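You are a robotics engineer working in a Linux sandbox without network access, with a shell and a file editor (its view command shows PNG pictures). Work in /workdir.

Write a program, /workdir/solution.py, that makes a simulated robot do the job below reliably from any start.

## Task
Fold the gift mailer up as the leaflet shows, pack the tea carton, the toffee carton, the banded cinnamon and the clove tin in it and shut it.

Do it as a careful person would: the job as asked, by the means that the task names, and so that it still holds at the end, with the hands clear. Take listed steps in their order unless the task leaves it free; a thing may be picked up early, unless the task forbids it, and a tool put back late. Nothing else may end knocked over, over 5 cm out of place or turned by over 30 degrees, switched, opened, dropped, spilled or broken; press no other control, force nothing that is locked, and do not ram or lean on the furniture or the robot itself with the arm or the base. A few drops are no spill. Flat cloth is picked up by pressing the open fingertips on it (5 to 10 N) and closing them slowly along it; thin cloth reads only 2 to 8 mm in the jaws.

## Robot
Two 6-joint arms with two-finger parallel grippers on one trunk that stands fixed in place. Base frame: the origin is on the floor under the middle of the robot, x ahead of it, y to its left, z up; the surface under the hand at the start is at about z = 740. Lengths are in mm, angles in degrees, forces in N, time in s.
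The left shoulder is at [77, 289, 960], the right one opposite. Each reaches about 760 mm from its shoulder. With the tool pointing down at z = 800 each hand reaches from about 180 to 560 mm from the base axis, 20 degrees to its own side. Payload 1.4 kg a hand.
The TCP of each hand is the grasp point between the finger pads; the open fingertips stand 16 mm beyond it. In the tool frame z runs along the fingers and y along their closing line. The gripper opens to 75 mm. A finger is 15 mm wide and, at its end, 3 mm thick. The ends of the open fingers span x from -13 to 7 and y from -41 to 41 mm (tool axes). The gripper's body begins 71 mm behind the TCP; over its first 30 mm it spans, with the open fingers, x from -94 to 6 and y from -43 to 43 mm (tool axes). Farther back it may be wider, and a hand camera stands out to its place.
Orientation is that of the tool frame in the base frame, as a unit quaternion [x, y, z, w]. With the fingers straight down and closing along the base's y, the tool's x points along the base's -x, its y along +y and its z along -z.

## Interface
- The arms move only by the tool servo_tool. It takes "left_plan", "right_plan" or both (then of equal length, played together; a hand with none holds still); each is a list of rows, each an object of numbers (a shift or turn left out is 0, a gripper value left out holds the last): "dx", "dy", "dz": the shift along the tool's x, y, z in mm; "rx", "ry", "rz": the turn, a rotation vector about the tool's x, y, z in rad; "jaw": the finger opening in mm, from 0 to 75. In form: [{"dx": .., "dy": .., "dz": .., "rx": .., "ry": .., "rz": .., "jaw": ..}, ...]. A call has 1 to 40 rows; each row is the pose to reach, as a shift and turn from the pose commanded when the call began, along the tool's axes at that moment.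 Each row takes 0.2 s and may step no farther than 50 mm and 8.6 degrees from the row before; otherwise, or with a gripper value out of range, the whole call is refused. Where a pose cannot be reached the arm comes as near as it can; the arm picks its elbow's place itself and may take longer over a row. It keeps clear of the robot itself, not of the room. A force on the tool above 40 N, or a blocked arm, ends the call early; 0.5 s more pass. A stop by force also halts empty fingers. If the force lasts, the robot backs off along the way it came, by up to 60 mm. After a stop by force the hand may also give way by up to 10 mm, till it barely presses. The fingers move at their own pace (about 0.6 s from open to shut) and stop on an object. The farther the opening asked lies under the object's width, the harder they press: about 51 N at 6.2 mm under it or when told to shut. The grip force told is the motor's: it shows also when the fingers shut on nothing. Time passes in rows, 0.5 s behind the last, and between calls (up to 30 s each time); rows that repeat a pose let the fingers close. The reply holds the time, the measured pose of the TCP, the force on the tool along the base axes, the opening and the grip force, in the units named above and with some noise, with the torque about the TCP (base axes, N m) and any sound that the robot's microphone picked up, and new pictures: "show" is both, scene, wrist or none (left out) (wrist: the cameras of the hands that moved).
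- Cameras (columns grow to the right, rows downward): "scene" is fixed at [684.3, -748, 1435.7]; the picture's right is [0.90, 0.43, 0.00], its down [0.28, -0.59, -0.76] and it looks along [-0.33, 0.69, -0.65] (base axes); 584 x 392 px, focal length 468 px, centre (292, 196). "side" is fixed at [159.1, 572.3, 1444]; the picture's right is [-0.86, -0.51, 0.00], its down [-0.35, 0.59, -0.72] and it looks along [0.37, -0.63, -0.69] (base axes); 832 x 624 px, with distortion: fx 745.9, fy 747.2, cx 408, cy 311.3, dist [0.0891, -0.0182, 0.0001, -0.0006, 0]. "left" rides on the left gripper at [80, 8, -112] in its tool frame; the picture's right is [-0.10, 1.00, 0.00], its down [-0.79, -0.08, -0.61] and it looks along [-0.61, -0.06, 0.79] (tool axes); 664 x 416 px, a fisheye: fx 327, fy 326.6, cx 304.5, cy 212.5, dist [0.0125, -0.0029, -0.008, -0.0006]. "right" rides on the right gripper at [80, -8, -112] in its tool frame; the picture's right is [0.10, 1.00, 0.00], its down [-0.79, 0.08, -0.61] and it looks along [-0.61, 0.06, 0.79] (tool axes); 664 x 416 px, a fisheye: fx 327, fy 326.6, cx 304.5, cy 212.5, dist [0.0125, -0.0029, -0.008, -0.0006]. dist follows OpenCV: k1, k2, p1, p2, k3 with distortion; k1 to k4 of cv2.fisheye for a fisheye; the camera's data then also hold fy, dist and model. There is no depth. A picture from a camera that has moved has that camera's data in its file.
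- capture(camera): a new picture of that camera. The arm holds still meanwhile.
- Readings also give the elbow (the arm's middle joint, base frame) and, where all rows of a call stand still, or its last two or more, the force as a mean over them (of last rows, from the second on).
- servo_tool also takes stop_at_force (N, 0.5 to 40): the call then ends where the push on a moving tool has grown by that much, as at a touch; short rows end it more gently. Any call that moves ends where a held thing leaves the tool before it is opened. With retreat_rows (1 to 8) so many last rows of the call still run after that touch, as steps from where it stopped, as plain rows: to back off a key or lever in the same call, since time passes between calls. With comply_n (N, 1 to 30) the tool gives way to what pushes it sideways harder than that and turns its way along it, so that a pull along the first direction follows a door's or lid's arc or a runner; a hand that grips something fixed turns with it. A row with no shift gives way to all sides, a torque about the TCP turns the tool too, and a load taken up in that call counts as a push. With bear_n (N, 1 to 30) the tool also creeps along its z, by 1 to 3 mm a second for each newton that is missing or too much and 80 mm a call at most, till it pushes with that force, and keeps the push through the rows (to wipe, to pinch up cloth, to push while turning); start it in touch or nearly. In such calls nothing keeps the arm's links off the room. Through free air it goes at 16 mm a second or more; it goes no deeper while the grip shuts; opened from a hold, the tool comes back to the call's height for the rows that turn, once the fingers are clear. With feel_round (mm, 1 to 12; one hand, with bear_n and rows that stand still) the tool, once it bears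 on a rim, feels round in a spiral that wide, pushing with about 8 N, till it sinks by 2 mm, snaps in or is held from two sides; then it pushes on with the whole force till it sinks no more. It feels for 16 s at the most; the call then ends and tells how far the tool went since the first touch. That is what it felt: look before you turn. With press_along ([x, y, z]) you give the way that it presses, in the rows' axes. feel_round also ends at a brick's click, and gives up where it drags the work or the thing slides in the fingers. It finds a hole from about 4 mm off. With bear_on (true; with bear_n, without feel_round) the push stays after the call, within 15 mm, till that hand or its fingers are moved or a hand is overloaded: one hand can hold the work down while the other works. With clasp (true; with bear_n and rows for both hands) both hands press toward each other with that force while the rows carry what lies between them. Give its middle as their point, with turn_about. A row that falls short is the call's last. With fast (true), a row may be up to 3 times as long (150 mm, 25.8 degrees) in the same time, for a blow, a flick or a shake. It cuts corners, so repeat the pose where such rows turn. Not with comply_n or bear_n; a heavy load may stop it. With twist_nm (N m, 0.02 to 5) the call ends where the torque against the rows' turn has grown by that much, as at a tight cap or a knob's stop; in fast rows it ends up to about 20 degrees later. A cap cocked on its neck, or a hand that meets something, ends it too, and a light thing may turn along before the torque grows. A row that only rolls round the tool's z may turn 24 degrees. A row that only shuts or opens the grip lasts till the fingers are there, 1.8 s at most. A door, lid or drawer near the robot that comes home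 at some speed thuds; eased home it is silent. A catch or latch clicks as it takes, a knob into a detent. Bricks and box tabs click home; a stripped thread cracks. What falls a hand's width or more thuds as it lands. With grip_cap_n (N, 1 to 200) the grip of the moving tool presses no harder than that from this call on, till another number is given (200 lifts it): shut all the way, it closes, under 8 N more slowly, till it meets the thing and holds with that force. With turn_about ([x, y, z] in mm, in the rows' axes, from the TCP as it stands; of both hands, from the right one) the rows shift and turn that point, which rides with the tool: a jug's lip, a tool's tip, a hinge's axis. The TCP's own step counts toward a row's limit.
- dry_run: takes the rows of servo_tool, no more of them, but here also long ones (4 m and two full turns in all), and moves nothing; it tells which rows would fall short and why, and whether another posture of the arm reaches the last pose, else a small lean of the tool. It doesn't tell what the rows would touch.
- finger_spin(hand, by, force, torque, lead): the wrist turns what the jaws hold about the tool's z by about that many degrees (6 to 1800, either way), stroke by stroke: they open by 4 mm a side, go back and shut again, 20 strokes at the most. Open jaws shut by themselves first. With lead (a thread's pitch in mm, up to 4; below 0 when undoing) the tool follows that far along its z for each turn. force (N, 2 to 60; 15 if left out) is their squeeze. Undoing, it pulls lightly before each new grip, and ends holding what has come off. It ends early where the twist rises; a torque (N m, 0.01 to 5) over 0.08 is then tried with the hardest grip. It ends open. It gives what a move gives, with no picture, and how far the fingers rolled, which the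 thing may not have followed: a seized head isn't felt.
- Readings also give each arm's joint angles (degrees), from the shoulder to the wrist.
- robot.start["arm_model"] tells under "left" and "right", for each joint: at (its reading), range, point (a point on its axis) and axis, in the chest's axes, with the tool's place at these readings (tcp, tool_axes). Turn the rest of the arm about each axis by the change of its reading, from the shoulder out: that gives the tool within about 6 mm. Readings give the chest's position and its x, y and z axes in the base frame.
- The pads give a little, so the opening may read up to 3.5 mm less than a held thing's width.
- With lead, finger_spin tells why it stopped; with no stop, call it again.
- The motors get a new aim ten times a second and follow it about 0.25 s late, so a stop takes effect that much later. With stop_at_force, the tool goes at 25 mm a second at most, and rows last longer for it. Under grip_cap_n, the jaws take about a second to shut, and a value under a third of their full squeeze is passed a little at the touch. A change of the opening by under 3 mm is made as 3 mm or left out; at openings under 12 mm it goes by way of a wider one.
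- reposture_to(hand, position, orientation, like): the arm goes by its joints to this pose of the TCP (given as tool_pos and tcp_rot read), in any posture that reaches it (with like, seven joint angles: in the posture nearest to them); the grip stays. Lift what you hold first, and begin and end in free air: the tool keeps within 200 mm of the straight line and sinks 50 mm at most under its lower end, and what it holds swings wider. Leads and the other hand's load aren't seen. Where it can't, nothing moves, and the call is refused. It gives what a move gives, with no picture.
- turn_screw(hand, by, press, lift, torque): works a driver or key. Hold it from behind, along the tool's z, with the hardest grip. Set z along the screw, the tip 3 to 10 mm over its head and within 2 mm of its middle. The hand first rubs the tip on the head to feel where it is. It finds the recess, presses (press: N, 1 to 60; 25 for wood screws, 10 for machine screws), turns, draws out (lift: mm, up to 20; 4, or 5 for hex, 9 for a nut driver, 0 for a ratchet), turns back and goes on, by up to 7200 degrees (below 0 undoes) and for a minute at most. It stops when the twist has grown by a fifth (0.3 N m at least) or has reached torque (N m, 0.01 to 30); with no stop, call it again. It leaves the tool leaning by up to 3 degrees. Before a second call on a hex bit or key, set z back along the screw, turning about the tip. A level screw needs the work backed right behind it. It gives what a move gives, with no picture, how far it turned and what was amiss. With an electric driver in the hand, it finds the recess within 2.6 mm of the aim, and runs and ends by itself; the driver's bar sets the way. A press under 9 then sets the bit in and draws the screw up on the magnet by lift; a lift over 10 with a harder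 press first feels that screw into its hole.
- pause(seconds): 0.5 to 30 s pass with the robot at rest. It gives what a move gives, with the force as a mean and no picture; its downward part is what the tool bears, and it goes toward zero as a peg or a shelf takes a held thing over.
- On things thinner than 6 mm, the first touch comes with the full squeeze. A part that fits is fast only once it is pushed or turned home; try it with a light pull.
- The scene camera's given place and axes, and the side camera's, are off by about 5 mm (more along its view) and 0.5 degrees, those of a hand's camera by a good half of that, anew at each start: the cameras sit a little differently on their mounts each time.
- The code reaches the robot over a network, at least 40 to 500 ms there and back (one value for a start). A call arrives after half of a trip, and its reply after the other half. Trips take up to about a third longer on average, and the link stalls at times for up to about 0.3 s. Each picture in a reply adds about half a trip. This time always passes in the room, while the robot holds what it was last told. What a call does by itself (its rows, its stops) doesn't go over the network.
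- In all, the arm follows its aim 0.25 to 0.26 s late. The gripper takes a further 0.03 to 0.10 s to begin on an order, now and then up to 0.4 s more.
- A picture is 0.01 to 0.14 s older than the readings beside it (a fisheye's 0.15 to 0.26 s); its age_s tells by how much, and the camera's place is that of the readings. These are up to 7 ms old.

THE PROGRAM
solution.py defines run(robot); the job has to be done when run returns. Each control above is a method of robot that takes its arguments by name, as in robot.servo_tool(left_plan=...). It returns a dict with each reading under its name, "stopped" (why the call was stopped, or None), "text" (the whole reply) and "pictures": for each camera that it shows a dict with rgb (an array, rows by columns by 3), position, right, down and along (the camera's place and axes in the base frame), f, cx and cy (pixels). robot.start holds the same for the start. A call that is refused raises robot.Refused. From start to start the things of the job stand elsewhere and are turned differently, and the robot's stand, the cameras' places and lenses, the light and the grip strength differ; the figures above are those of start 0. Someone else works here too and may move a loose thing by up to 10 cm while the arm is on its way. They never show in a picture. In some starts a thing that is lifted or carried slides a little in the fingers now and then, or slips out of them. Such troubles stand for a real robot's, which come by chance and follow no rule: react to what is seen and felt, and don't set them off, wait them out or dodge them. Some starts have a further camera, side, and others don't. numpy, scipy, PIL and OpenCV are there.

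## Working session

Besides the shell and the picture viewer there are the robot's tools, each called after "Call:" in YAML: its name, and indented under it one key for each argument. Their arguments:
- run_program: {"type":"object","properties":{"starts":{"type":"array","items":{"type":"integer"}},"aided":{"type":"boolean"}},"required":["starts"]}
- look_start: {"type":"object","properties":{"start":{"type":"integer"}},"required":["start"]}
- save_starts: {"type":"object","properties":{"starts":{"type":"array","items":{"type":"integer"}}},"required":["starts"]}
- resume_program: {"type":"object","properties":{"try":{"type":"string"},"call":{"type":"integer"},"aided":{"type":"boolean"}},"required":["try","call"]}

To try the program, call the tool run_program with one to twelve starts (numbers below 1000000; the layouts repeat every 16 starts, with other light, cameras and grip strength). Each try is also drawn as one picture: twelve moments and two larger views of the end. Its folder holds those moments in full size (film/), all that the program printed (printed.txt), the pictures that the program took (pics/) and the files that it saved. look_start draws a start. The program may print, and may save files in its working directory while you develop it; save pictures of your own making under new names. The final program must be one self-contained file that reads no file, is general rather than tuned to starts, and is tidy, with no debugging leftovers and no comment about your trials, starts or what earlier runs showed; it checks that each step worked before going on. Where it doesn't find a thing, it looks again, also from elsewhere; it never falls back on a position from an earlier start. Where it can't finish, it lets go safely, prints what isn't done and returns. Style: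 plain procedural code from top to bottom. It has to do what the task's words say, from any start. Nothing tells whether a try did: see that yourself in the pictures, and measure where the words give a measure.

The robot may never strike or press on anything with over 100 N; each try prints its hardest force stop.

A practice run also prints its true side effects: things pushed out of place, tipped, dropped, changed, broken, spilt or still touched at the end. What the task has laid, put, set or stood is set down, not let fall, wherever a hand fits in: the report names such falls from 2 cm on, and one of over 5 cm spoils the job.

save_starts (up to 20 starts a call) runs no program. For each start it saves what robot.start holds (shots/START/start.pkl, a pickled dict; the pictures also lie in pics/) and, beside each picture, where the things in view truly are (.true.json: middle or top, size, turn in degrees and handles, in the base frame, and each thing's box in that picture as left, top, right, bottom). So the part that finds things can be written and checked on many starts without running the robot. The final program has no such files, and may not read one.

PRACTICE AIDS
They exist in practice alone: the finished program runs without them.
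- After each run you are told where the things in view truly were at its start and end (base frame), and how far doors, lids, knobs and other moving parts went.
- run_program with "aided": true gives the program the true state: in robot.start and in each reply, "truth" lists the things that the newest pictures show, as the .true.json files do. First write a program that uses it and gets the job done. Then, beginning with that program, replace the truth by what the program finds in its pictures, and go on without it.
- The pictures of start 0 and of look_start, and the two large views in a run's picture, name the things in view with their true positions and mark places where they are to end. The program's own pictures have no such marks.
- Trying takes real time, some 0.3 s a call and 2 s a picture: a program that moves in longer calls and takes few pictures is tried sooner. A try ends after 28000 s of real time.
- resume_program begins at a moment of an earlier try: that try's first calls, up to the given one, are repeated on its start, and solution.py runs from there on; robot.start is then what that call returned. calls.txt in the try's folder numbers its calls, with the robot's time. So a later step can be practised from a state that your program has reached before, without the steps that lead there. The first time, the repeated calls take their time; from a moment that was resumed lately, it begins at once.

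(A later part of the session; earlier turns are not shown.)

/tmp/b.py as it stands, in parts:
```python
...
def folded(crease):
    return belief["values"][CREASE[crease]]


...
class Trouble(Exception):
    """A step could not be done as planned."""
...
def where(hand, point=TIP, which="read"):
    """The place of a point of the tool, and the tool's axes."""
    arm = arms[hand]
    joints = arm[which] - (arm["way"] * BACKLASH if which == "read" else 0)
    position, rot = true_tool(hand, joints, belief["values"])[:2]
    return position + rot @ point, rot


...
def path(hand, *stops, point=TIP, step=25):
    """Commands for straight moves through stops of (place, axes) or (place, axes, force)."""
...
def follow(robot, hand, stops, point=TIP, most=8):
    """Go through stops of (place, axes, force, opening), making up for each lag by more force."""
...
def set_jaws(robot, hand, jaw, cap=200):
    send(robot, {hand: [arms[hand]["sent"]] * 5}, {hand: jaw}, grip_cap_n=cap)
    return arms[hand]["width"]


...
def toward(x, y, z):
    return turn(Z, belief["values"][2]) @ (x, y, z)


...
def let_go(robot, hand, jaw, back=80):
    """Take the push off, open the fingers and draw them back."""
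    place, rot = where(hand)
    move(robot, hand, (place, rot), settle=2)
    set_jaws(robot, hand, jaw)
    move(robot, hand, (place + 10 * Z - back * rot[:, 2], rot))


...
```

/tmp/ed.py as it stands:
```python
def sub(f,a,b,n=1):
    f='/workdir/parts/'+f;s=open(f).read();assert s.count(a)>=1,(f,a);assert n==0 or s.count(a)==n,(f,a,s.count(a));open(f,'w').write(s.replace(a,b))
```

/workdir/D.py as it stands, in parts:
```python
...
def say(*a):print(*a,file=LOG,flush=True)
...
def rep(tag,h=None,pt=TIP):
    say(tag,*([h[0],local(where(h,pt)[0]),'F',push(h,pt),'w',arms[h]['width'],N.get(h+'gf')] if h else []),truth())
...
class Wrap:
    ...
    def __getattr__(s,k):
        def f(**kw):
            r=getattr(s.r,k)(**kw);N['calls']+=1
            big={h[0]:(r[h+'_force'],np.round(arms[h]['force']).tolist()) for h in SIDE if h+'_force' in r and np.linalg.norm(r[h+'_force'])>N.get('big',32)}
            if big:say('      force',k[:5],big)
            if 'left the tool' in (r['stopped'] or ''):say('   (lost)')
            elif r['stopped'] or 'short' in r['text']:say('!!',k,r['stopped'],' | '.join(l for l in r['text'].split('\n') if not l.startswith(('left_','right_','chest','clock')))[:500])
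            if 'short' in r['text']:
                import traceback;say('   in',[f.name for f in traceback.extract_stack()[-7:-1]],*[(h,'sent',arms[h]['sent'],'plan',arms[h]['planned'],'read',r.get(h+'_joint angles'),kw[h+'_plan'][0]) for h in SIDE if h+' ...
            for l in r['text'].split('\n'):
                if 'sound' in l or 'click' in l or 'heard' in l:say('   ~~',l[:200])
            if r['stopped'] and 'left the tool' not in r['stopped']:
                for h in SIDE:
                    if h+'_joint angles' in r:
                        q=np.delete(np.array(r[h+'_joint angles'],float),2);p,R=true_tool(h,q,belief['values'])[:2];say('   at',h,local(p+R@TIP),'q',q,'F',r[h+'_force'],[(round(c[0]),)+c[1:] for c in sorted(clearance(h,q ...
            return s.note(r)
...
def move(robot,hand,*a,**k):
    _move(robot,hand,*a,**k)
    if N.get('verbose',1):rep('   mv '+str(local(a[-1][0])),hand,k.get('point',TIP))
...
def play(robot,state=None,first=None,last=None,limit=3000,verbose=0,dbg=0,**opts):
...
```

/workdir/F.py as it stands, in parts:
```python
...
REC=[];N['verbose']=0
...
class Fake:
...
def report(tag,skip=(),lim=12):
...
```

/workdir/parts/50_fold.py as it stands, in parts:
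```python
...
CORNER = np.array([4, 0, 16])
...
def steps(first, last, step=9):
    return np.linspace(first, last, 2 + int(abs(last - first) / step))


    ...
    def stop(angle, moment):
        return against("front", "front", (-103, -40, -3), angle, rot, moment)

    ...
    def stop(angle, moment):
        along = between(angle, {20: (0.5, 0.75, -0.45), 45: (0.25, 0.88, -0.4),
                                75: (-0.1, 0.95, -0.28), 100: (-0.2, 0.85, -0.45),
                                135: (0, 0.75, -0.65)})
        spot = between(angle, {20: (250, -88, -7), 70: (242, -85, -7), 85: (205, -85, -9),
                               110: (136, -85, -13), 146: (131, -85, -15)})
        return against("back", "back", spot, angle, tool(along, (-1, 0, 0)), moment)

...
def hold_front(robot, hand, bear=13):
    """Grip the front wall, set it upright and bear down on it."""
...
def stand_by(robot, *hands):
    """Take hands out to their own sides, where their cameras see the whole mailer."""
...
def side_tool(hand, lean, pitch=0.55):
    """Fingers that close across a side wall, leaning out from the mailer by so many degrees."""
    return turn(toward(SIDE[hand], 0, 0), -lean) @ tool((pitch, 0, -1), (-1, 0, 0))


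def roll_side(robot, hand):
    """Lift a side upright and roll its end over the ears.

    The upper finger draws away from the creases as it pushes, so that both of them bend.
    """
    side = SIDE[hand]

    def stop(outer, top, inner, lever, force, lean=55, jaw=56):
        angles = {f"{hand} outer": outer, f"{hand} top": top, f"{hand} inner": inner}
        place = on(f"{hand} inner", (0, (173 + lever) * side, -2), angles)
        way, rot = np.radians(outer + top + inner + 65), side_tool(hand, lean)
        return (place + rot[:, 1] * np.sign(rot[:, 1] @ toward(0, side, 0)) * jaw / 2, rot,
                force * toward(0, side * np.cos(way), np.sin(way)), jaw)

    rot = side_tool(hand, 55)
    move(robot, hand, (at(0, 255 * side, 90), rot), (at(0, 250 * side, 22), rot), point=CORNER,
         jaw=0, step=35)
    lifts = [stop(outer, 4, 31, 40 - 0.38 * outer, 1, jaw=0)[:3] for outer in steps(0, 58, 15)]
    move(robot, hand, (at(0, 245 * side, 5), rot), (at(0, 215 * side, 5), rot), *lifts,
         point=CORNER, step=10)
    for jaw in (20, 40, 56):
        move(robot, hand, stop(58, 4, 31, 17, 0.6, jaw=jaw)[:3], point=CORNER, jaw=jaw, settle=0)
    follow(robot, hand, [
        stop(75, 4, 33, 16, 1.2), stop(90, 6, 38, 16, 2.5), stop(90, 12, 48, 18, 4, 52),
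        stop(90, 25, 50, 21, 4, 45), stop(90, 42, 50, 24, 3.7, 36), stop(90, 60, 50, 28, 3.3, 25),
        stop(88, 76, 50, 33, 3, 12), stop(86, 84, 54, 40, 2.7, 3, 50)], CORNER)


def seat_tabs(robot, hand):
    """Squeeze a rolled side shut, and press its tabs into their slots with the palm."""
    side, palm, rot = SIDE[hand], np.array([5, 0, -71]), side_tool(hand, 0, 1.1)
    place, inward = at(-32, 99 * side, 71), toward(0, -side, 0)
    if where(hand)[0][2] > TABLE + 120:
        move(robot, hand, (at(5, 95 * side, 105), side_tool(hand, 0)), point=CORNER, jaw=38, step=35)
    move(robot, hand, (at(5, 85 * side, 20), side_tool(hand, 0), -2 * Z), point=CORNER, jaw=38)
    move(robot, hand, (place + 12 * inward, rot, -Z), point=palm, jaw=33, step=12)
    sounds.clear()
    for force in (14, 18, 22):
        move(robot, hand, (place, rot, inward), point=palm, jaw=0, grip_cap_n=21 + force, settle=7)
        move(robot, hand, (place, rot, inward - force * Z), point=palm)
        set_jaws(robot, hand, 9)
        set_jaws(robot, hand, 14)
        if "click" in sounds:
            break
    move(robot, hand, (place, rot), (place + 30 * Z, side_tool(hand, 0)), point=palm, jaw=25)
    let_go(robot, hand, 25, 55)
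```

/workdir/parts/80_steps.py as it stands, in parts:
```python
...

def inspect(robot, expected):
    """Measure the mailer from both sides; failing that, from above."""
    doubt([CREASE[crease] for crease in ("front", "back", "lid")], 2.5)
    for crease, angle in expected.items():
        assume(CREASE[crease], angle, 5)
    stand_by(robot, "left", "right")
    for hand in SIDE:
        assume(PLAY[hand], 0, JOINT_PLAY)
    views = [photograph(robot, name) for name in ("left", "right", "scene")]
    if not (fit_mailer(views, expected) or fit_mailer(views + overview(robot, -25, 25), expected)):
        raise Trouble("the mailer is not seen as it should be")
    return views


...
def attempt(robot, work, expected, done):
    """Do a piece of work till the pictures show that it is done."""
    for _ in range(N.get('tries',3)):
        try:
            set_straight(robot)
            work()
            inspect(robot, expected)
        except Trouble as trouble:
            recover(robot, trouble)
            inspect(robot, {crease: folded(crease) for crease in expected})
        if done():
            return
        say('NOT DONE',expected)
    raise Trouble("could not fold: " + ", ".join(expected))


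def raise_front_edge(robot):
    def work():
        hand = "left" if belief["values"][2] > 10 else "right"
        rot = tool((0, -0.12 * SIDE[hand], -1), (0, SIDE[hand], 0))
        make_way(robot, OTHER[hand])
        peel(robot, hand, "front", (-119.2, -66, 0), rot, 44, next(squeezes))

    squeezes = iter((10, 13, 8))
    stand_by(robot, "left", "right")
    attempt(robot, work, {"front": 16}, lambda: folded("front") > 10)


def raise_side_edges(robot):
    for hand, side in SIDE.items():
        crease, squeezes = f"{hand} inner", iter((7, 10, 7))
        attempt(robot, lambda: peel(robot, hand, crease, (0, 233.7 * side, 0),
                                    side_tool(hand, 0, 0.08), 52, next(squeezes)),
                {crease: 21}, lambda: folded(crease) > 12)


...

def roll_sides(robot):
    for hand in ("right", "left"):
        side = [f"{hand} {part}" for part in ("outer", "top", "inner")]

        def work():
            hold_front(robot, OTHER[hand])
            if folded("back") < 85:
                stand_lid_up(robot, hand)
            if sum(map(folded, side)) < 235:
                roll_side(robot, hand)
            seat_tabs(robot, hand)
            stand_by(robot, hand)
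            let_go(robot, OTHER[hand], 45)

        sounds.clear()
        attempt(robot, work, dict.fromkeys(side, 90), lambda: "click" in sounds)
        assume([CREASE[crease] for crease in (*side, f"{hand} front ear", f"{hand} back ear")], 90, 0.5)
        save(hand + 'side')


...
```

View /tmp/g.png

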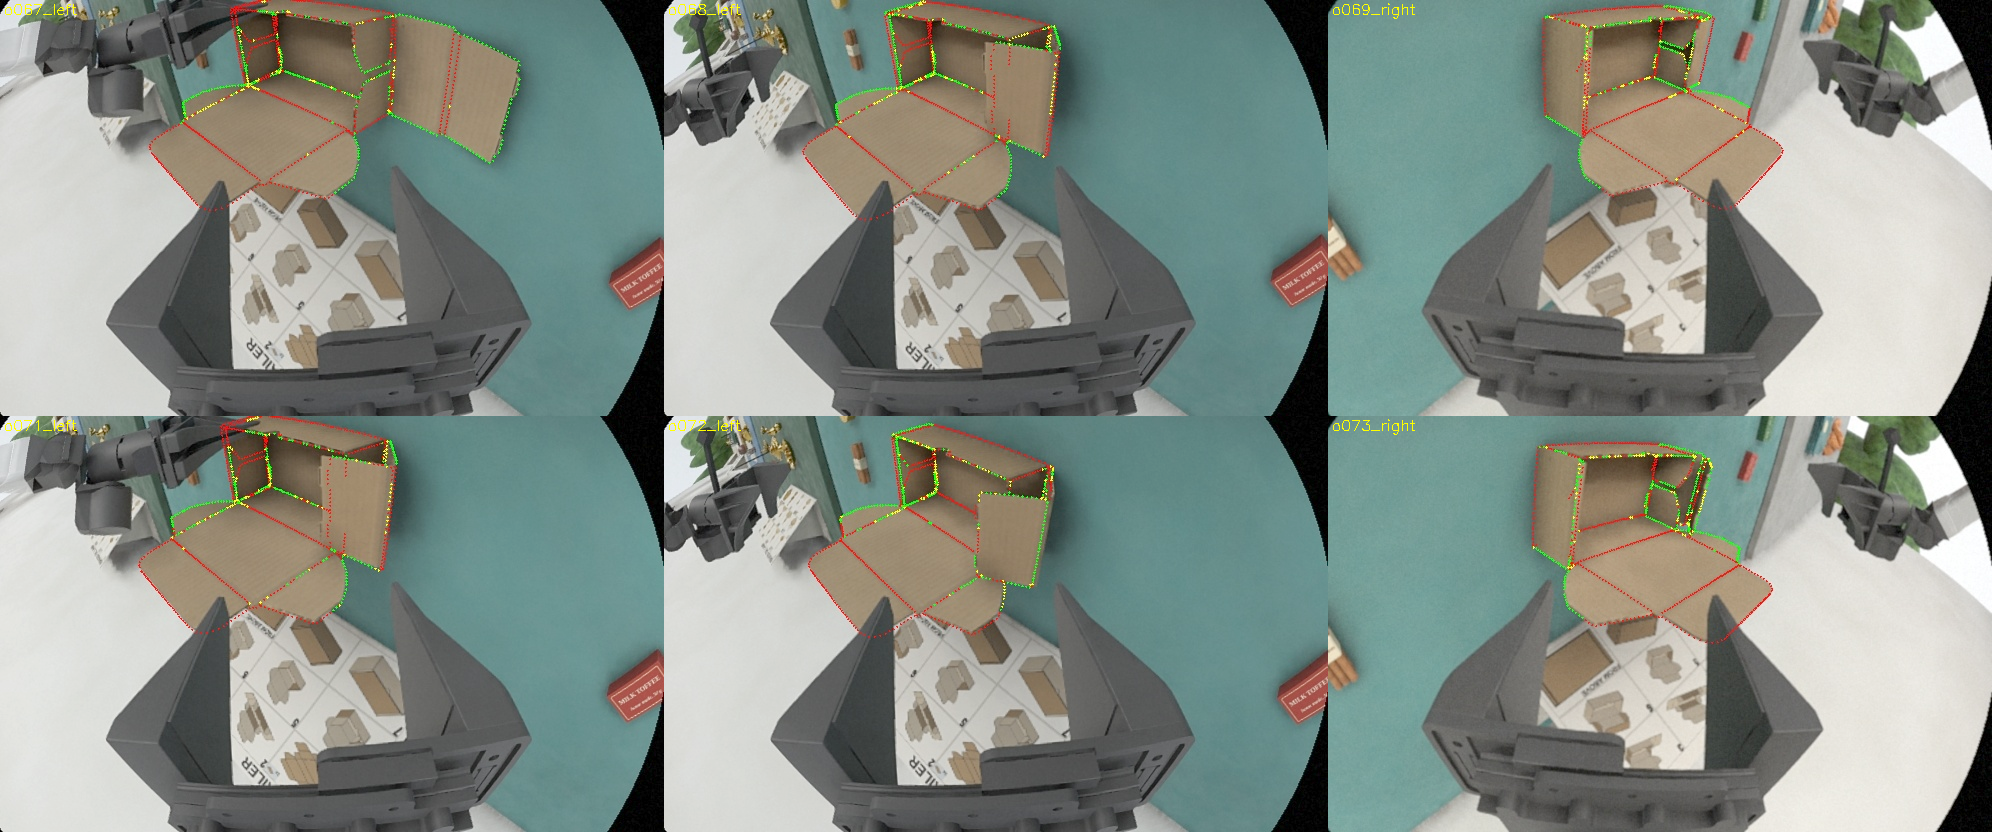

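```bash
cd /workdir; cp -r parts /tmp/parts_1545; cat > /tmp/e1.py <<'EOF'
from ed import sub
f='/workdir/parts/50_fold.py'
sub(f,'''    rot = side_tool(hand, 55)
    move(robot, hand, (at(0, 255 * side, 90), rot), (at(0, 250 * side, 22), rot), point=CORNER,
         jaw=0, step=35)
    lifts = [stop(outer, 4, 31, 40 - 0.38 * outer, 1, jaw=0)[:3] for outer in steps(0, 58, 15)]
    move(robot, hand, (at(0, 245 * side, 5), rot), (at(0, 215 * side, 5), rot), *lifts,
         point=CORNER, step=10)
''','''    rot, place = side_tool(hand, 55), at(0, 254 * side, 0)
    move(robot, hand, (place + 90 * Z, rot), (place + 22 * Z, rot), point=CORNER, jaw=0, step=35)
    move(robot, hand, (place, rot), (place, rot, -5 * Z), point=CORNER, step=4, settle=2)
    rep('touch',hand,CORNER)
    low = np.clip(where(hand, CORNER)[0][2] - TABLE, -6, 12) + 3
    lifts = [stop(outer, 4, 31, 40 - 0.38 * outer, 1, jaw=0)[:3] for outer in steps(0, 58, 15)]
    move(robot, hand, (place + low * Z, rot), (at(0, 215 * side, low), rot), point=CORNER, step=7)
    rep('under',hand,CORNER)
    move(robot, hand, *lifts, point=CORNER, step=10)
''')
sub(f,'''def seat_tabs(robot, hand):''','''def close_side(robot, hand):
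    """Push a side that has sprung open upright again, and turn its end down."""
    side = SIDE[hand]
    stops = [(at(3, out * side, up), side_tool(hand, lean), toward(0, -push * side, -bear), jaw)
             for out, up, lean, push, bear, jaw in (
                 (155, 57, 55, 0, 0, 56), (112, 57, 55, 2, 0, 56), (94, 58, 55, 3.5, 0, 56),
                 (88, 50, 35, 2, 3, 52), (86, 41, 15, 0, 3, 48), (86, 35, 0, 0, 2, 44))]
    move(robot, hand, (at(0, 200 * side, 120), stops[0][1]), point=CORNER, jaw=56, step=35)
    follow(robot, hand, stops, CORNER, 5)


def seat_tabs(robot, hand):''')
sub(f,'''    if where(hand)[0][2] > TABLE + 120:
        move(robot, hand, (at(5, 95 * side, 105), side_tool(hand, 0)), point=CORNER, jaw=38, step=35)
    move(robot, hand, (at(5, 85 * side, 20), side_tool(hand, 0), -2 * Z), point=CORNER, jaw=38)
''','''    rep('rolled',hand,CORNER)
    move(robot, hand, (at(5, 85 * side, 20), side_tool(hand, 0), -2 * Z), point=CORNER, jaw=38)
    rep('down',hand,CORNER)
    if where(hand)[0][2] > TABLE + 55:
        raise Trouble(f"the {hand} side does not go down between the walls")
''')
sub(f,'''        move(robot, hand, (place, rot, inward - force * Z), point=palm)
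        set_jaws(robot, hand, 9)
''','''        move(robot, hand, (place, rot, inward - force * Z), point=palm)
        rep('press',hand,palm)
        set_jaws(robot, hand, 9)
''')
sub(f,'''        set_jaws(robot, hand, 14)
''','''        set_jaws(robot, hand, 14)
        rep('eased',hand,palm)
''')
f='/workdir/parts/80_steps.py'
sub(f,'''            if sum(map(folded, side)) < 235:
                roll_side(robot, hand)
''','''            if folded(side[0]) < 30:
                roll_side(robot, hand)
            else:
                close_side(robot, hand)
''')
sub(f,"range(N.get('tries',3))","range(TRIES)")
sub(f,'''
def inspect(robot, expected):''','''
TRIES = 4


def inspect(robot, expected):''')
sub(f,"iter((10, 13, 8))","iter((10, 13, 8, 11))")
sub(f,"iter((7, 10, 7))","iter((7, 10, 7, 12))")
sub('/workdir/D.py',"""            if 'short' in r['text']:
                import traceback;""","""            if r['stopped'] and 'left the tool' not in r['stopped']:
                import traceback;say('   in',[f'{f.name}:{f.lineno}' for f in traceback.extract_stack()[-6:-1]])
            if 'short' in r['text'] and N.get('verbose'):
                import traceback;""")
EOF
PYTHONPATH=/tmp python /tmp/e1.py; grep -n "def recover" -A32 parts/*.py | cut -d- -f3- | cut -c1-140; grep -n "def fit_mailer" -A45 parts/*.py | cut -d- -f3-
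```

```text
parts/40_arrange.py:168:def recover(robot, trouble):
    """After a move that went wrong, set down what is held, let go and take both hands away."""
    print("trouble:", trouble)
    say('RECOVER',trouble)
    for hand, side in SIDE.items():
        place, rot = where(hand)
        with suppress(Trouble):
            if arms[hand]["jaw"] == 0 and arms[hand]["width"] > 24:
                if np.linalg.norm((place - at(0, 0, 0))[:2]) < 170:
                    above, place = np.r_[place[:2], TABLE + 110], at(0, 230 * side, 110)
                    move(robot, hand, (above, rot), (place, rot))
                place[2] = TABLE + 8
            move(robot, hand, (place, rot), step=8, settle=2)
        with suppress(Trouble):
            set_jaws(robot, hand, min(arms[hand]["width"] + 20, 75))
        with suppress(Trouble):
            if place[2] < TABLE + 150:
                back = 60 * rot[:, 2] * (rot[0, 2] < 0, 1, 1)
                move(robot, hand, (place - back + 40 * Z, rot), step=12)
        with suppress(Trouble):
            make_way(robot, hand)
        with suppress(robot.Refused):
            take_up_command(robot, hand)


def still_there(robot, hand):
    """Look from above whether the mailer is where it was last seen."""
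    before = at(0, 0, 0)
    doubt(PLACE, (3, 3, 1))
    return misfit(look(robot, hand)) < 0.08 and np.linalg.norm(at(0, 0, 0) - before) < 15


def best_stroke(strokes):
parts/20_see.py:252:def fit_mailer(views, creases):
    """Fit views in which some creases may be anywhere, and the mailer may have been moved."""
    before = deepcopy(belief)
    for spread in ((4, 4, 2), (40, 40, 12), (80, 80, 30)):
        found = {}
        for _ in range(3):
            belief.update(deepcopy(before))
            doubt(PLACE, spread)
            for crease, angle in found.items():
                assume(CREASE[crease], angle, 3)
            fit_views(views)
            changed = {crease: angle for crease in creases
                       if abs((angle := find_crease(views, crease)) - folded(crease)) > 11}
            if not changed:
                break
            say('   rescan',changed)
            found.update(changed)
        if misfit(views) < 0.025:
            return True
    belief.update(before)
    return False


def measure(table, miss, noise):
    """Improve the belief by measurements with these sensitivities."""
    cover = belief["cover"]
    gain = cover @ table.T @ np.linalg.inv(table @ cover @ table.T + noise**2 * np.eye(len(miss)))
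    belief.update(values=belief["values"] + gain @ miss, cover=cover - gain @ table @ cover)


def find_fingertip(brightness, pixel):
    """The middle of the topmost part of the dark finger near a pixel."""
    column, row = np.int32(pixel) - (28, 32)
    patch = brightness[row:row + 58, column:column + 57].astype(float)
    dark, light = np.percentile(patch[-8:], 10), np.percentile(patch[:24], 25)
    share = np.clip((light - patch) / (light - dark + 1e-6) * 2 - 0.5, 0, 1)
    solid = cv2.morphologyEx(np.uint8(share > 0.5), cv2.MORPH_OPEN, np.ones((3, 3)))
    count, labels = cv2.connectedComponents(solid)
    if count < 2 or light < dark + 25:
        return None
    finger = labels == np.bincount(labels[-1], minlength=count)[1:].argmax() + 1
    if finger[:3].any() or not 120 < finger.sum() < 1600:
        return None
    share *= cv2.dilate(np.uint8(finger), np.ones((5, 5)))
    above = np.cumsum(share.sum(axis=1)) - share.sum(axis=1)
    share *= np.clip((30 - above) / (share.sum(axis=1) + 1e-6), 0, 1)[:, None]Traceback (most recent call last):
  File "/tmp/e1.py", line 3, in <module>
    sub(f,'''    rot = side_tool(hand, 55)
    ~~~^^^^^^^^^^^^^^^^^^^^^^^^^^^^^^^^^^^
        move(robot, hand, (at(0, 255 * side, 90), rot), (at(0, 250 * side, 22), rot), point=CORNER,
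        ^^^^^^^^^^^^^^^^^^^^^^^^^^^^^^^^^^^^^^^^^^^^^^^^^^^^^^^^^^^^^^^^^^^^^^^^^^^^^^^^^^^^^^^^^^^
    ...<12 lines>...
        move(robot, hand, *lifts, point=CORNER, step=10)
        ^^^^^^^^^^^^^^^^^^^^^^^^^^^^^^^^^^^^^^^^^^^^^^^^
    ''')
    ^^^^
  File "/tmp/ed.py", line 2, in sub
    f='/workdir/parts/'+f;s=open(f).read();assert s.count(a)>=1,(f,a);assert n==0 or s.count(a)==n,(f,a,s.count(a));open(f,'w').write(s.replace(a,b))
                            ~~~~^^^
FileNotFoundError: [Errno 2] No such file or directory: '/workdir/parts//workdir/parts/50_fold.py'
```

```bash
cd /workdir; cat parts/60_pack.py parts/70_shut.py
```

```text
# ----------------------------------------------------------------- packing
# Three goods lie side by side on the mailer's floor, and the tin on the tea carton.

PACKING = {"banded cinnamon": (4, -57, CARD), "toffee carton": (6, 49, CARD),
           "tea carton": (6, -8, CARD), "clove tin": (16, -6, CARD + 20)}


def fell_inside(views, name, lost_at):
    """Whether a good that left the fingers over the mailer is seen in it, and not beside it."""
    middle = at(0, 0, 0)
    return (np.linalg.norm((lost_at - middle)[:2]) < 130
            and find_good(views, name, 0, middle, 300) is None
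            and find_good(views, name, CARD, middle, 110) is not None)


def pack(robot, hand, name):
    """Take a good, carry it low to the mailer's side, lift it over the wall and lay it in."""
    stand_by(robot, OTHER[hand])
    grip = take(robot, hand, name, [holding()])
    if grip is None:
        raise Trouble(f"the {name} was not gripped")
    spot = np.array(PACKING[name])
    hold = holding(roll=spot[1] / 7)

    def pose(x, y, z):
        return np.r_[at(x, y, z), belief["values"][2]]

    def carry(*stops):
        move(robot, hand, *[grip_at(pose(*stop), hold) for stop in stops], point=GRIP, patience=0)

    beside = 205 * SIDE[hand]
    move(robot, hand, grip_at(*grip, 32), point=GRIP, step=12, settle=0, patience=0)
    glance(robot, OTHER[hand])
    travel(robot, hand, *grip_at(pose(0, beside, 32), hold), GRIP, settle=0, patience=0)
    carry((0, beside, 82), (0, 0.85 * beside, 94), (*spot[:2], 94), (*spot[:2], 84))
    assume(PLAY[hand], 0, JOINT_PLAY)
    if not fit_mailer([photograph(robot, hand)], ()):
        raise Trouble("the mailer is not under the " + name)
    carry((*spot[:2], 78))
    set_down(robot, hand, name, pose(*spot), hold)
    move(robot, hand, grip_at(pose(*spot[:2], 85), hold), point=GRIP, settle=0)
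    move(robot, hand, grip_at(pose(0, beside, 100), hold), point=GRIP, step=35, jaw=75)


# ---------------------------------------------------------------- shutting

def fold_wing(robot, hand, angle=160):
    """Draw a wing round with one finger, then squeeze it against the lid to set."""
    side, wing = SIDE[hand], hand + " wing"
    rot = tool((0, -side, -0.58), (0, 0, -1))
    point = fingertip(rot, toward(-1, 0, 0), 56)

    def stop(angle, moment):
        return against(wing, wing, (165, 131 * side, -3), angle, rot, moment)

    start = folded(wing)
    place = stop(start - 28, 0)[0]
    move(robot, hand, (place + toward(0, 55 * side, 30), rot), (place, rot), point=point, jaw=56, step=35)
    move(robot, hand, *[stop(part, 115) for part in steps(start, 125, 8)], point=point, step=10)
    peek(robot,'scene','125')
    jaw = 3 + 38 * np.tan(np.radians(180 - angle))
    middle = on("lid", (176, 55 * side, jaw / 2 - CARD / 2))
    move(robot, hand, (middle, rot), jaw=jaw, grip_cap_n=200, settle=3)
    robot.pause(seconds=DWELL)
    peek(robot,'scene','max')
    move(robot, hand, (stop(135, 0)[0], rot), point=fingertip(rot, toward(-1, 0, 0), 36), jaw=36)
    move(robot, hand, *[stop(part, 0) for part in steps(125, 85, 10)],
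         (stop(85, 0)[0] + toward(0, 80 * side, 30), rot), point=point, jaw=56)


def crease_tuck(robot):
    """Grip the tuck flap and turn it as far as the wrist goes."""
    def grip(angle):
        return (on("tuck", (266, -40, 0), {"tuck": angle}),
                turn(toward(0, -1, 0), angle) @ tool((0, 0.55, -1), (0, -1, 0)))

    start = folded("tuck")
    place, rot = grip(start)
    move(robot, "right", (at(0, -170, 285), rot), (place - 60 * rot[:, 2], rot), (place, rot), jaw=50,
         step=30)
    pinch(robot, "right", 30)
    move(robot, "right", *[grip(angle) for angle in steps(start, 78, 6)])
    robot.pause(seconds=DWELL / 2)
    move(robot, "right", *[grip(angle) for angle in steps(78, 45, 6)])
    let_go(robot, "right", 30, 60)


def tuck_in(robot):
    """Press the tuck flap down and carry it into the mailer between the fingertips."""
    def stop(lid, tuck, force, jaw):
        rot = turn(across, 4 + 0.58 * lid) @ tool((0, 0.45, -1), (0, -1, 0))
        near = on("tuck", (274, -25, -2), {"lid": lid, "tuck": tuck})
        return near - rot @ (fingertip(rot, toward(-1, 0, 0), jaw) - TIP), rot, force, jaw

    aside = toward(0, 70, 0)
    hold_down(robot, "left", at(-15, 100.5, 64.5), side_tool("left", 50, 0.1), 16, 0, aside)
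    glance(robot, "right")
    across, first = toward(0, -1, 0), 0.85 * folded("lid")
    place, rot = stop(folded("lid"), folded("tuck"), NO_FORCE, 75)[:2]
    move(robot, "right", (place + toward(-15, -30, 45), rot), (place + 8 * Z, rot), jaw=75)
    follow(robot, "right", [
        stop(first + lid, tuck, turn(across, first) @ toward(ahead, 0, -down), jaw)
        for lid, tuck, ahead, down, jaw in ((7, 65, 0.9, 2.5, 75), (7, 85, 1.6, 4.5, 75),
                                            (7, 105, 1.7, 5, 66), (8, 122, 1.7, 5, 52),
                                            (10, 132, 1, 5, 38))], most=3)
    peek(robot,'scene','wedge')
    lift_off(robot, "left", 70, aside)
    follow(robot, "right", [stop(lid, 132, -4.5 * Z, 38) for lid in (*steps(first + 18, 72, 10), 72)],
           most=5)
    peek(robot,'scene','in')
    press_lid(robot, 58, 74, 3.5)
    place, rot = where("right")
    move(robot, "right", (place, rot), settle=2)
    move(robot, "right", (at(-52, -25, 73), rot), point=fingertip(rot, toward(-1, 0, 0), 56), jaw=56,
         step=6, settle=3)
    lift_off(robot, "right", 90)
    peek(robot,'scene','free')


def on_lid(angle, force=0):
    return on("lid", (205, 58, -2), {"lid": angle}), tool((0.1, -0.95, -1), (0, 1, 0)), -force * Z


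def press_lid(robot, start, end, force):
    """Bring the left fingers over the lid and press it from one angle to another."""
    place, rot, _ = on_lid(start)
    move(robot, "left", (place + toward(10, 60, 65), rot), (place, rot), jaw=0, step=30)
    move(robot, "left", on_lid(end, force), step=8)


def shut_lid(robot):
    if folded("lid") < 68:
        tuck_in(robot)
    else:
        press_lid(robot, folded("lid") - 12, 74, 2)
    move(robot, "left", *[on_lid(angle, 5) for angle in steps(74, 90, 5)], step=10)
    move(robot, "left", on_lid(90, 15), settle=3)
    robot.pause(seconds=DWELL)
    peek(robot,'scene','pressed')
    lift_off(robot, "left", 70)
```

```bash
cd /workdir; sed -i "s#'/workdir/parts/#'#; s#sub('/workdir/D.py'#sub('../D.py'#" /tmp/e1.py; PYTHONPATH=/tmp python /tmp/e1.py; cat > solution.py <<'EOF'
import sys;sys.path.insert(0,'/workdir')
import D
from D import *
real=D.seat_tabs;seen=set()
def spoil(robot,hand):
    if hand in seen:return real(robot,hand)
    seen.add(hand)
    side, palm, rot = SIDE[hand], np.array([5, 0, -71]), side_tool(hand, 0, 1.1)
    place, inward = at(-32, 99 * side, 71), toward(0, -side, 0)
    rep('rolled',hand,CORNER)
    move(robot, hand, (at(5, 85 * side, 20), side_tool(hand, 0), -2 * Z), point=CORNER, jaw=38)
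    rep('down',hand,CORNER)
    move(robot, hand, (place + 12 * inward+6*Z, rot), point=palm, jaw=33, step=12)
    move(robot, hand, (place+6*Z, rot, inward), point=palm, jaw=0, grip_cap_n=25, settle=7)
    robot.pause(seconds=6)
    set_jaws(robot, hand, 14)
    move(robot, hand, (place + 30 * Z, side_tool(hand, 0)), point=palm, jaw=25)
    let_go(robot, hand, 25, 55);say('SPOILED')
D.seat_tabs=spoil
def run(robot):
    play(robot,limit=3600,last='roll_sides')
EOF
cd /tmp/x_start32 && python -c "
import sys;sys.path.insert(0,'/workdir')
import solution;print('ok')"; cd /workdir; cat F.py | head -40
```

```text
ok
# offline kinematic stand-in for the robot: logs reach and clearances
import sys,os;sys.path.insert(0,'/workdir');os.chdir('/tmp')
import D
from D import *
D.LOG=sys.stdout
REC=[];N['verbose']=0
_cmd=D.command
def command(hand,joints,force=NO_FORCE,point=TIP):
    c=_cmd(hand,joints,force,point);PL[c.tobytes()]=joints;return c
PL={};D.command=command
def send(robot,plans,jaws=None,settle=1,**o):
    n=max(map(len,plans.values()))
    for i in range(n):
        for h,p in plans.items():
            a=arms[h];c=p[min(i,len(p)-1)];a['sent']=c;a['read']=PL.get(c.tobytes(),a['read']);a['jaw']=(jaws or {}).get(h,a['jaw']);a['width']=robot.width(h,a['jaw'])
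        for h in plans:
            q=arms[h]['read'];r=np.minimum(q-JOINT_LOW,JOINT_HIGH-q);rs=np.minimum(arms[h]['sent']-JOINT_LOW,JOINT_HIGH-arms[h]['sent'])
            REC.append((h,r.min(),r.argmin()+1,robot.clear and clearance(h,q,arms[h]['width'])[:-1]+[clearance(h,arms[h]['sent'],75)[-1]],robot.clear and min(apart(arms['left']['read'],arms['right']['read']),apart(arms['left']['sent'],arms['right']['sent']))))
    robot.rows+=n+settle;robot.calls+=1
D.send=send
def look(robot,*names,**k):robot.pics+=len(names);return []
D.look=look;D.photograph=lambda *a:None
class Fake:
    def __init__(s,x,y,yaw,clear=True,**cr):
        s.rows=s.calls=s.pics=0;s.clear=clear;start_belief();belief['values'][:3]=x,y,yaw;REC.clear()
        for n,a in cr.items():
            for k in CREASE:
                if short(k)==n:belief['values'][CREASE[k]]=a
        for h,g in SIDE.items():
            q=inverse(h,np.array([300,280*g,950.]),TOOL_DOWN)[0];arms[h]=dict(jaw=75.,width=75.,read=q,unsure=False);rest_where_read(h)
    def width(s,h,j):return 66 if j==50 else max(j,2.5)
def report(tag,skip=(),lim=12):
    for h in SIDE:
        R=[r for r in REC if r[0]==h]
        if not R:continue
        m=min(R,key=lambda r:r[1]);s=f'{tag} {h[0]} n={len(R)} room {m[1]:.0f}(J{m[2]})'
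        if R[0][3]:
            s+=f' apart {min(r[4] for r in R):.0f}'
            for k in range(len(R[0][3])):
                i=min(range(len(R)),key=lambda i:R[i][3][k][0]);d,p,n=R[i][3][k]
```

```bash
cd /workdir; ls runs | tail -3; grep -n "def close_side" -A10 parts/50_fold.py; grep -n "TRIES" parts/*.py; cat > /tmp/t40.py <<'EOF'
import sys;sys.path.insert(0,'/workdir')
from F import *
for h in SIDE:
  for x in (375,400,430):
    k=h[0]
    r=Fake(x,0,0,front=90,back=89,lfe=92,lbe=90,rfe=92,rbe=90,**{k+'o':51,k+'t':57,k+'i':58})
    try:
        D.hold_front.__globals__['glance']=lambda *a:None
        D.stand_by(r,'left','right');D.hold_front(r,OTHER[h]);REC.clear()
        D.close_side(r,h);report(f'{h} {x}')
    except Exception as e:print(h,x,repr(e))
EOF
timeout 200 python /tmp/t40.py 2>&1 | cut -c1-330
```

```text
090_start61
090_start62
090_start63
307:def close_side(robot, hand):
308-    """Push a side that has sprung open upright again, and turn its end down."""
309-    side = SIDE[hand]
310-    stops = [(at(3, out * side, up), side_tool(hand, lean), toward(0, -push * side, -bear), jaw)
311-             for out, up, lean, push, bear, jaw in (
312-                 (155, 57, 55, 0, 0, 56), (112, 57, 55, 2, 0, 56), (94, 58, 55, 3.5, 0, 56),
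313-                 (88, 50, 35, 2, 3, 52), (86, 41, 15, 0, 3, 48), (86, 35, 0, 0, 2, 44))]
314-    move(robot, hand, (at(0, 200 * side, 120), stops[0][1]), point=CORNER, jaw=56, step=35)
315-    follow(robot, hand, stops, CORNER, 5)
316-
317-
parts/80_steps.py:6:TRIES = 4
parts/80_steps.py:42:    for _ in range(TRIES):
left 375 l n=29 room 27(J3) apart 73 | lid finger 9@28 | tuck body 11@24 | lfe finger 9@28 | lbe finger 12@28 | lw finger 9@24 | lo finger -1@16 | lt finger -1@16 | li finger -1@28
left 400 l n=29 room 33(J3) apart 73 | lid finger 9@28 | tuck body 11@24 | lfe finger 9@28 | lbe finger 12@28 | lw finger 9@24 | lo finger -1@16 | lt finger -1@16 | li finger -1@28
left 430 l n=29 room 36(J5) apart 73 | lid finger 9@28 | tuck body 11@24 | lfe finger 9@28 | lbe finger 12@28 | lw finger 9@24 | lo finger -1@16 | lt finger -1@16 | li finger -1@28
right 375 r n=29 room 27(J3) apart 73 | lid finger 9@28 | tuck body 11@24 | rfe finger 9@28 | rbe finger 12@28 | rw finger 9@24 | ro finger -1@16 | rt finger -1@16 | ri finger -1@28
right 400 r n=29 room 33(J3) apart 73 | lid finger 9@28 | tuck body 11@24 | rfe finger 9@28 | rbe finger 12@28 | rw finger 9@24 | ro finger -1@16 | rt finger -1@16 | ri finger -1@28
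right 430 r n=29 room 36(J5) apart 73 | lid finger 9@28 | tuck body 11@24 | rfe finger 9@28 | rbe finger 12@28 | rw finger 9@24 | ro finger -1@16 | rt finger -1@16 | ri finger -1@28
```

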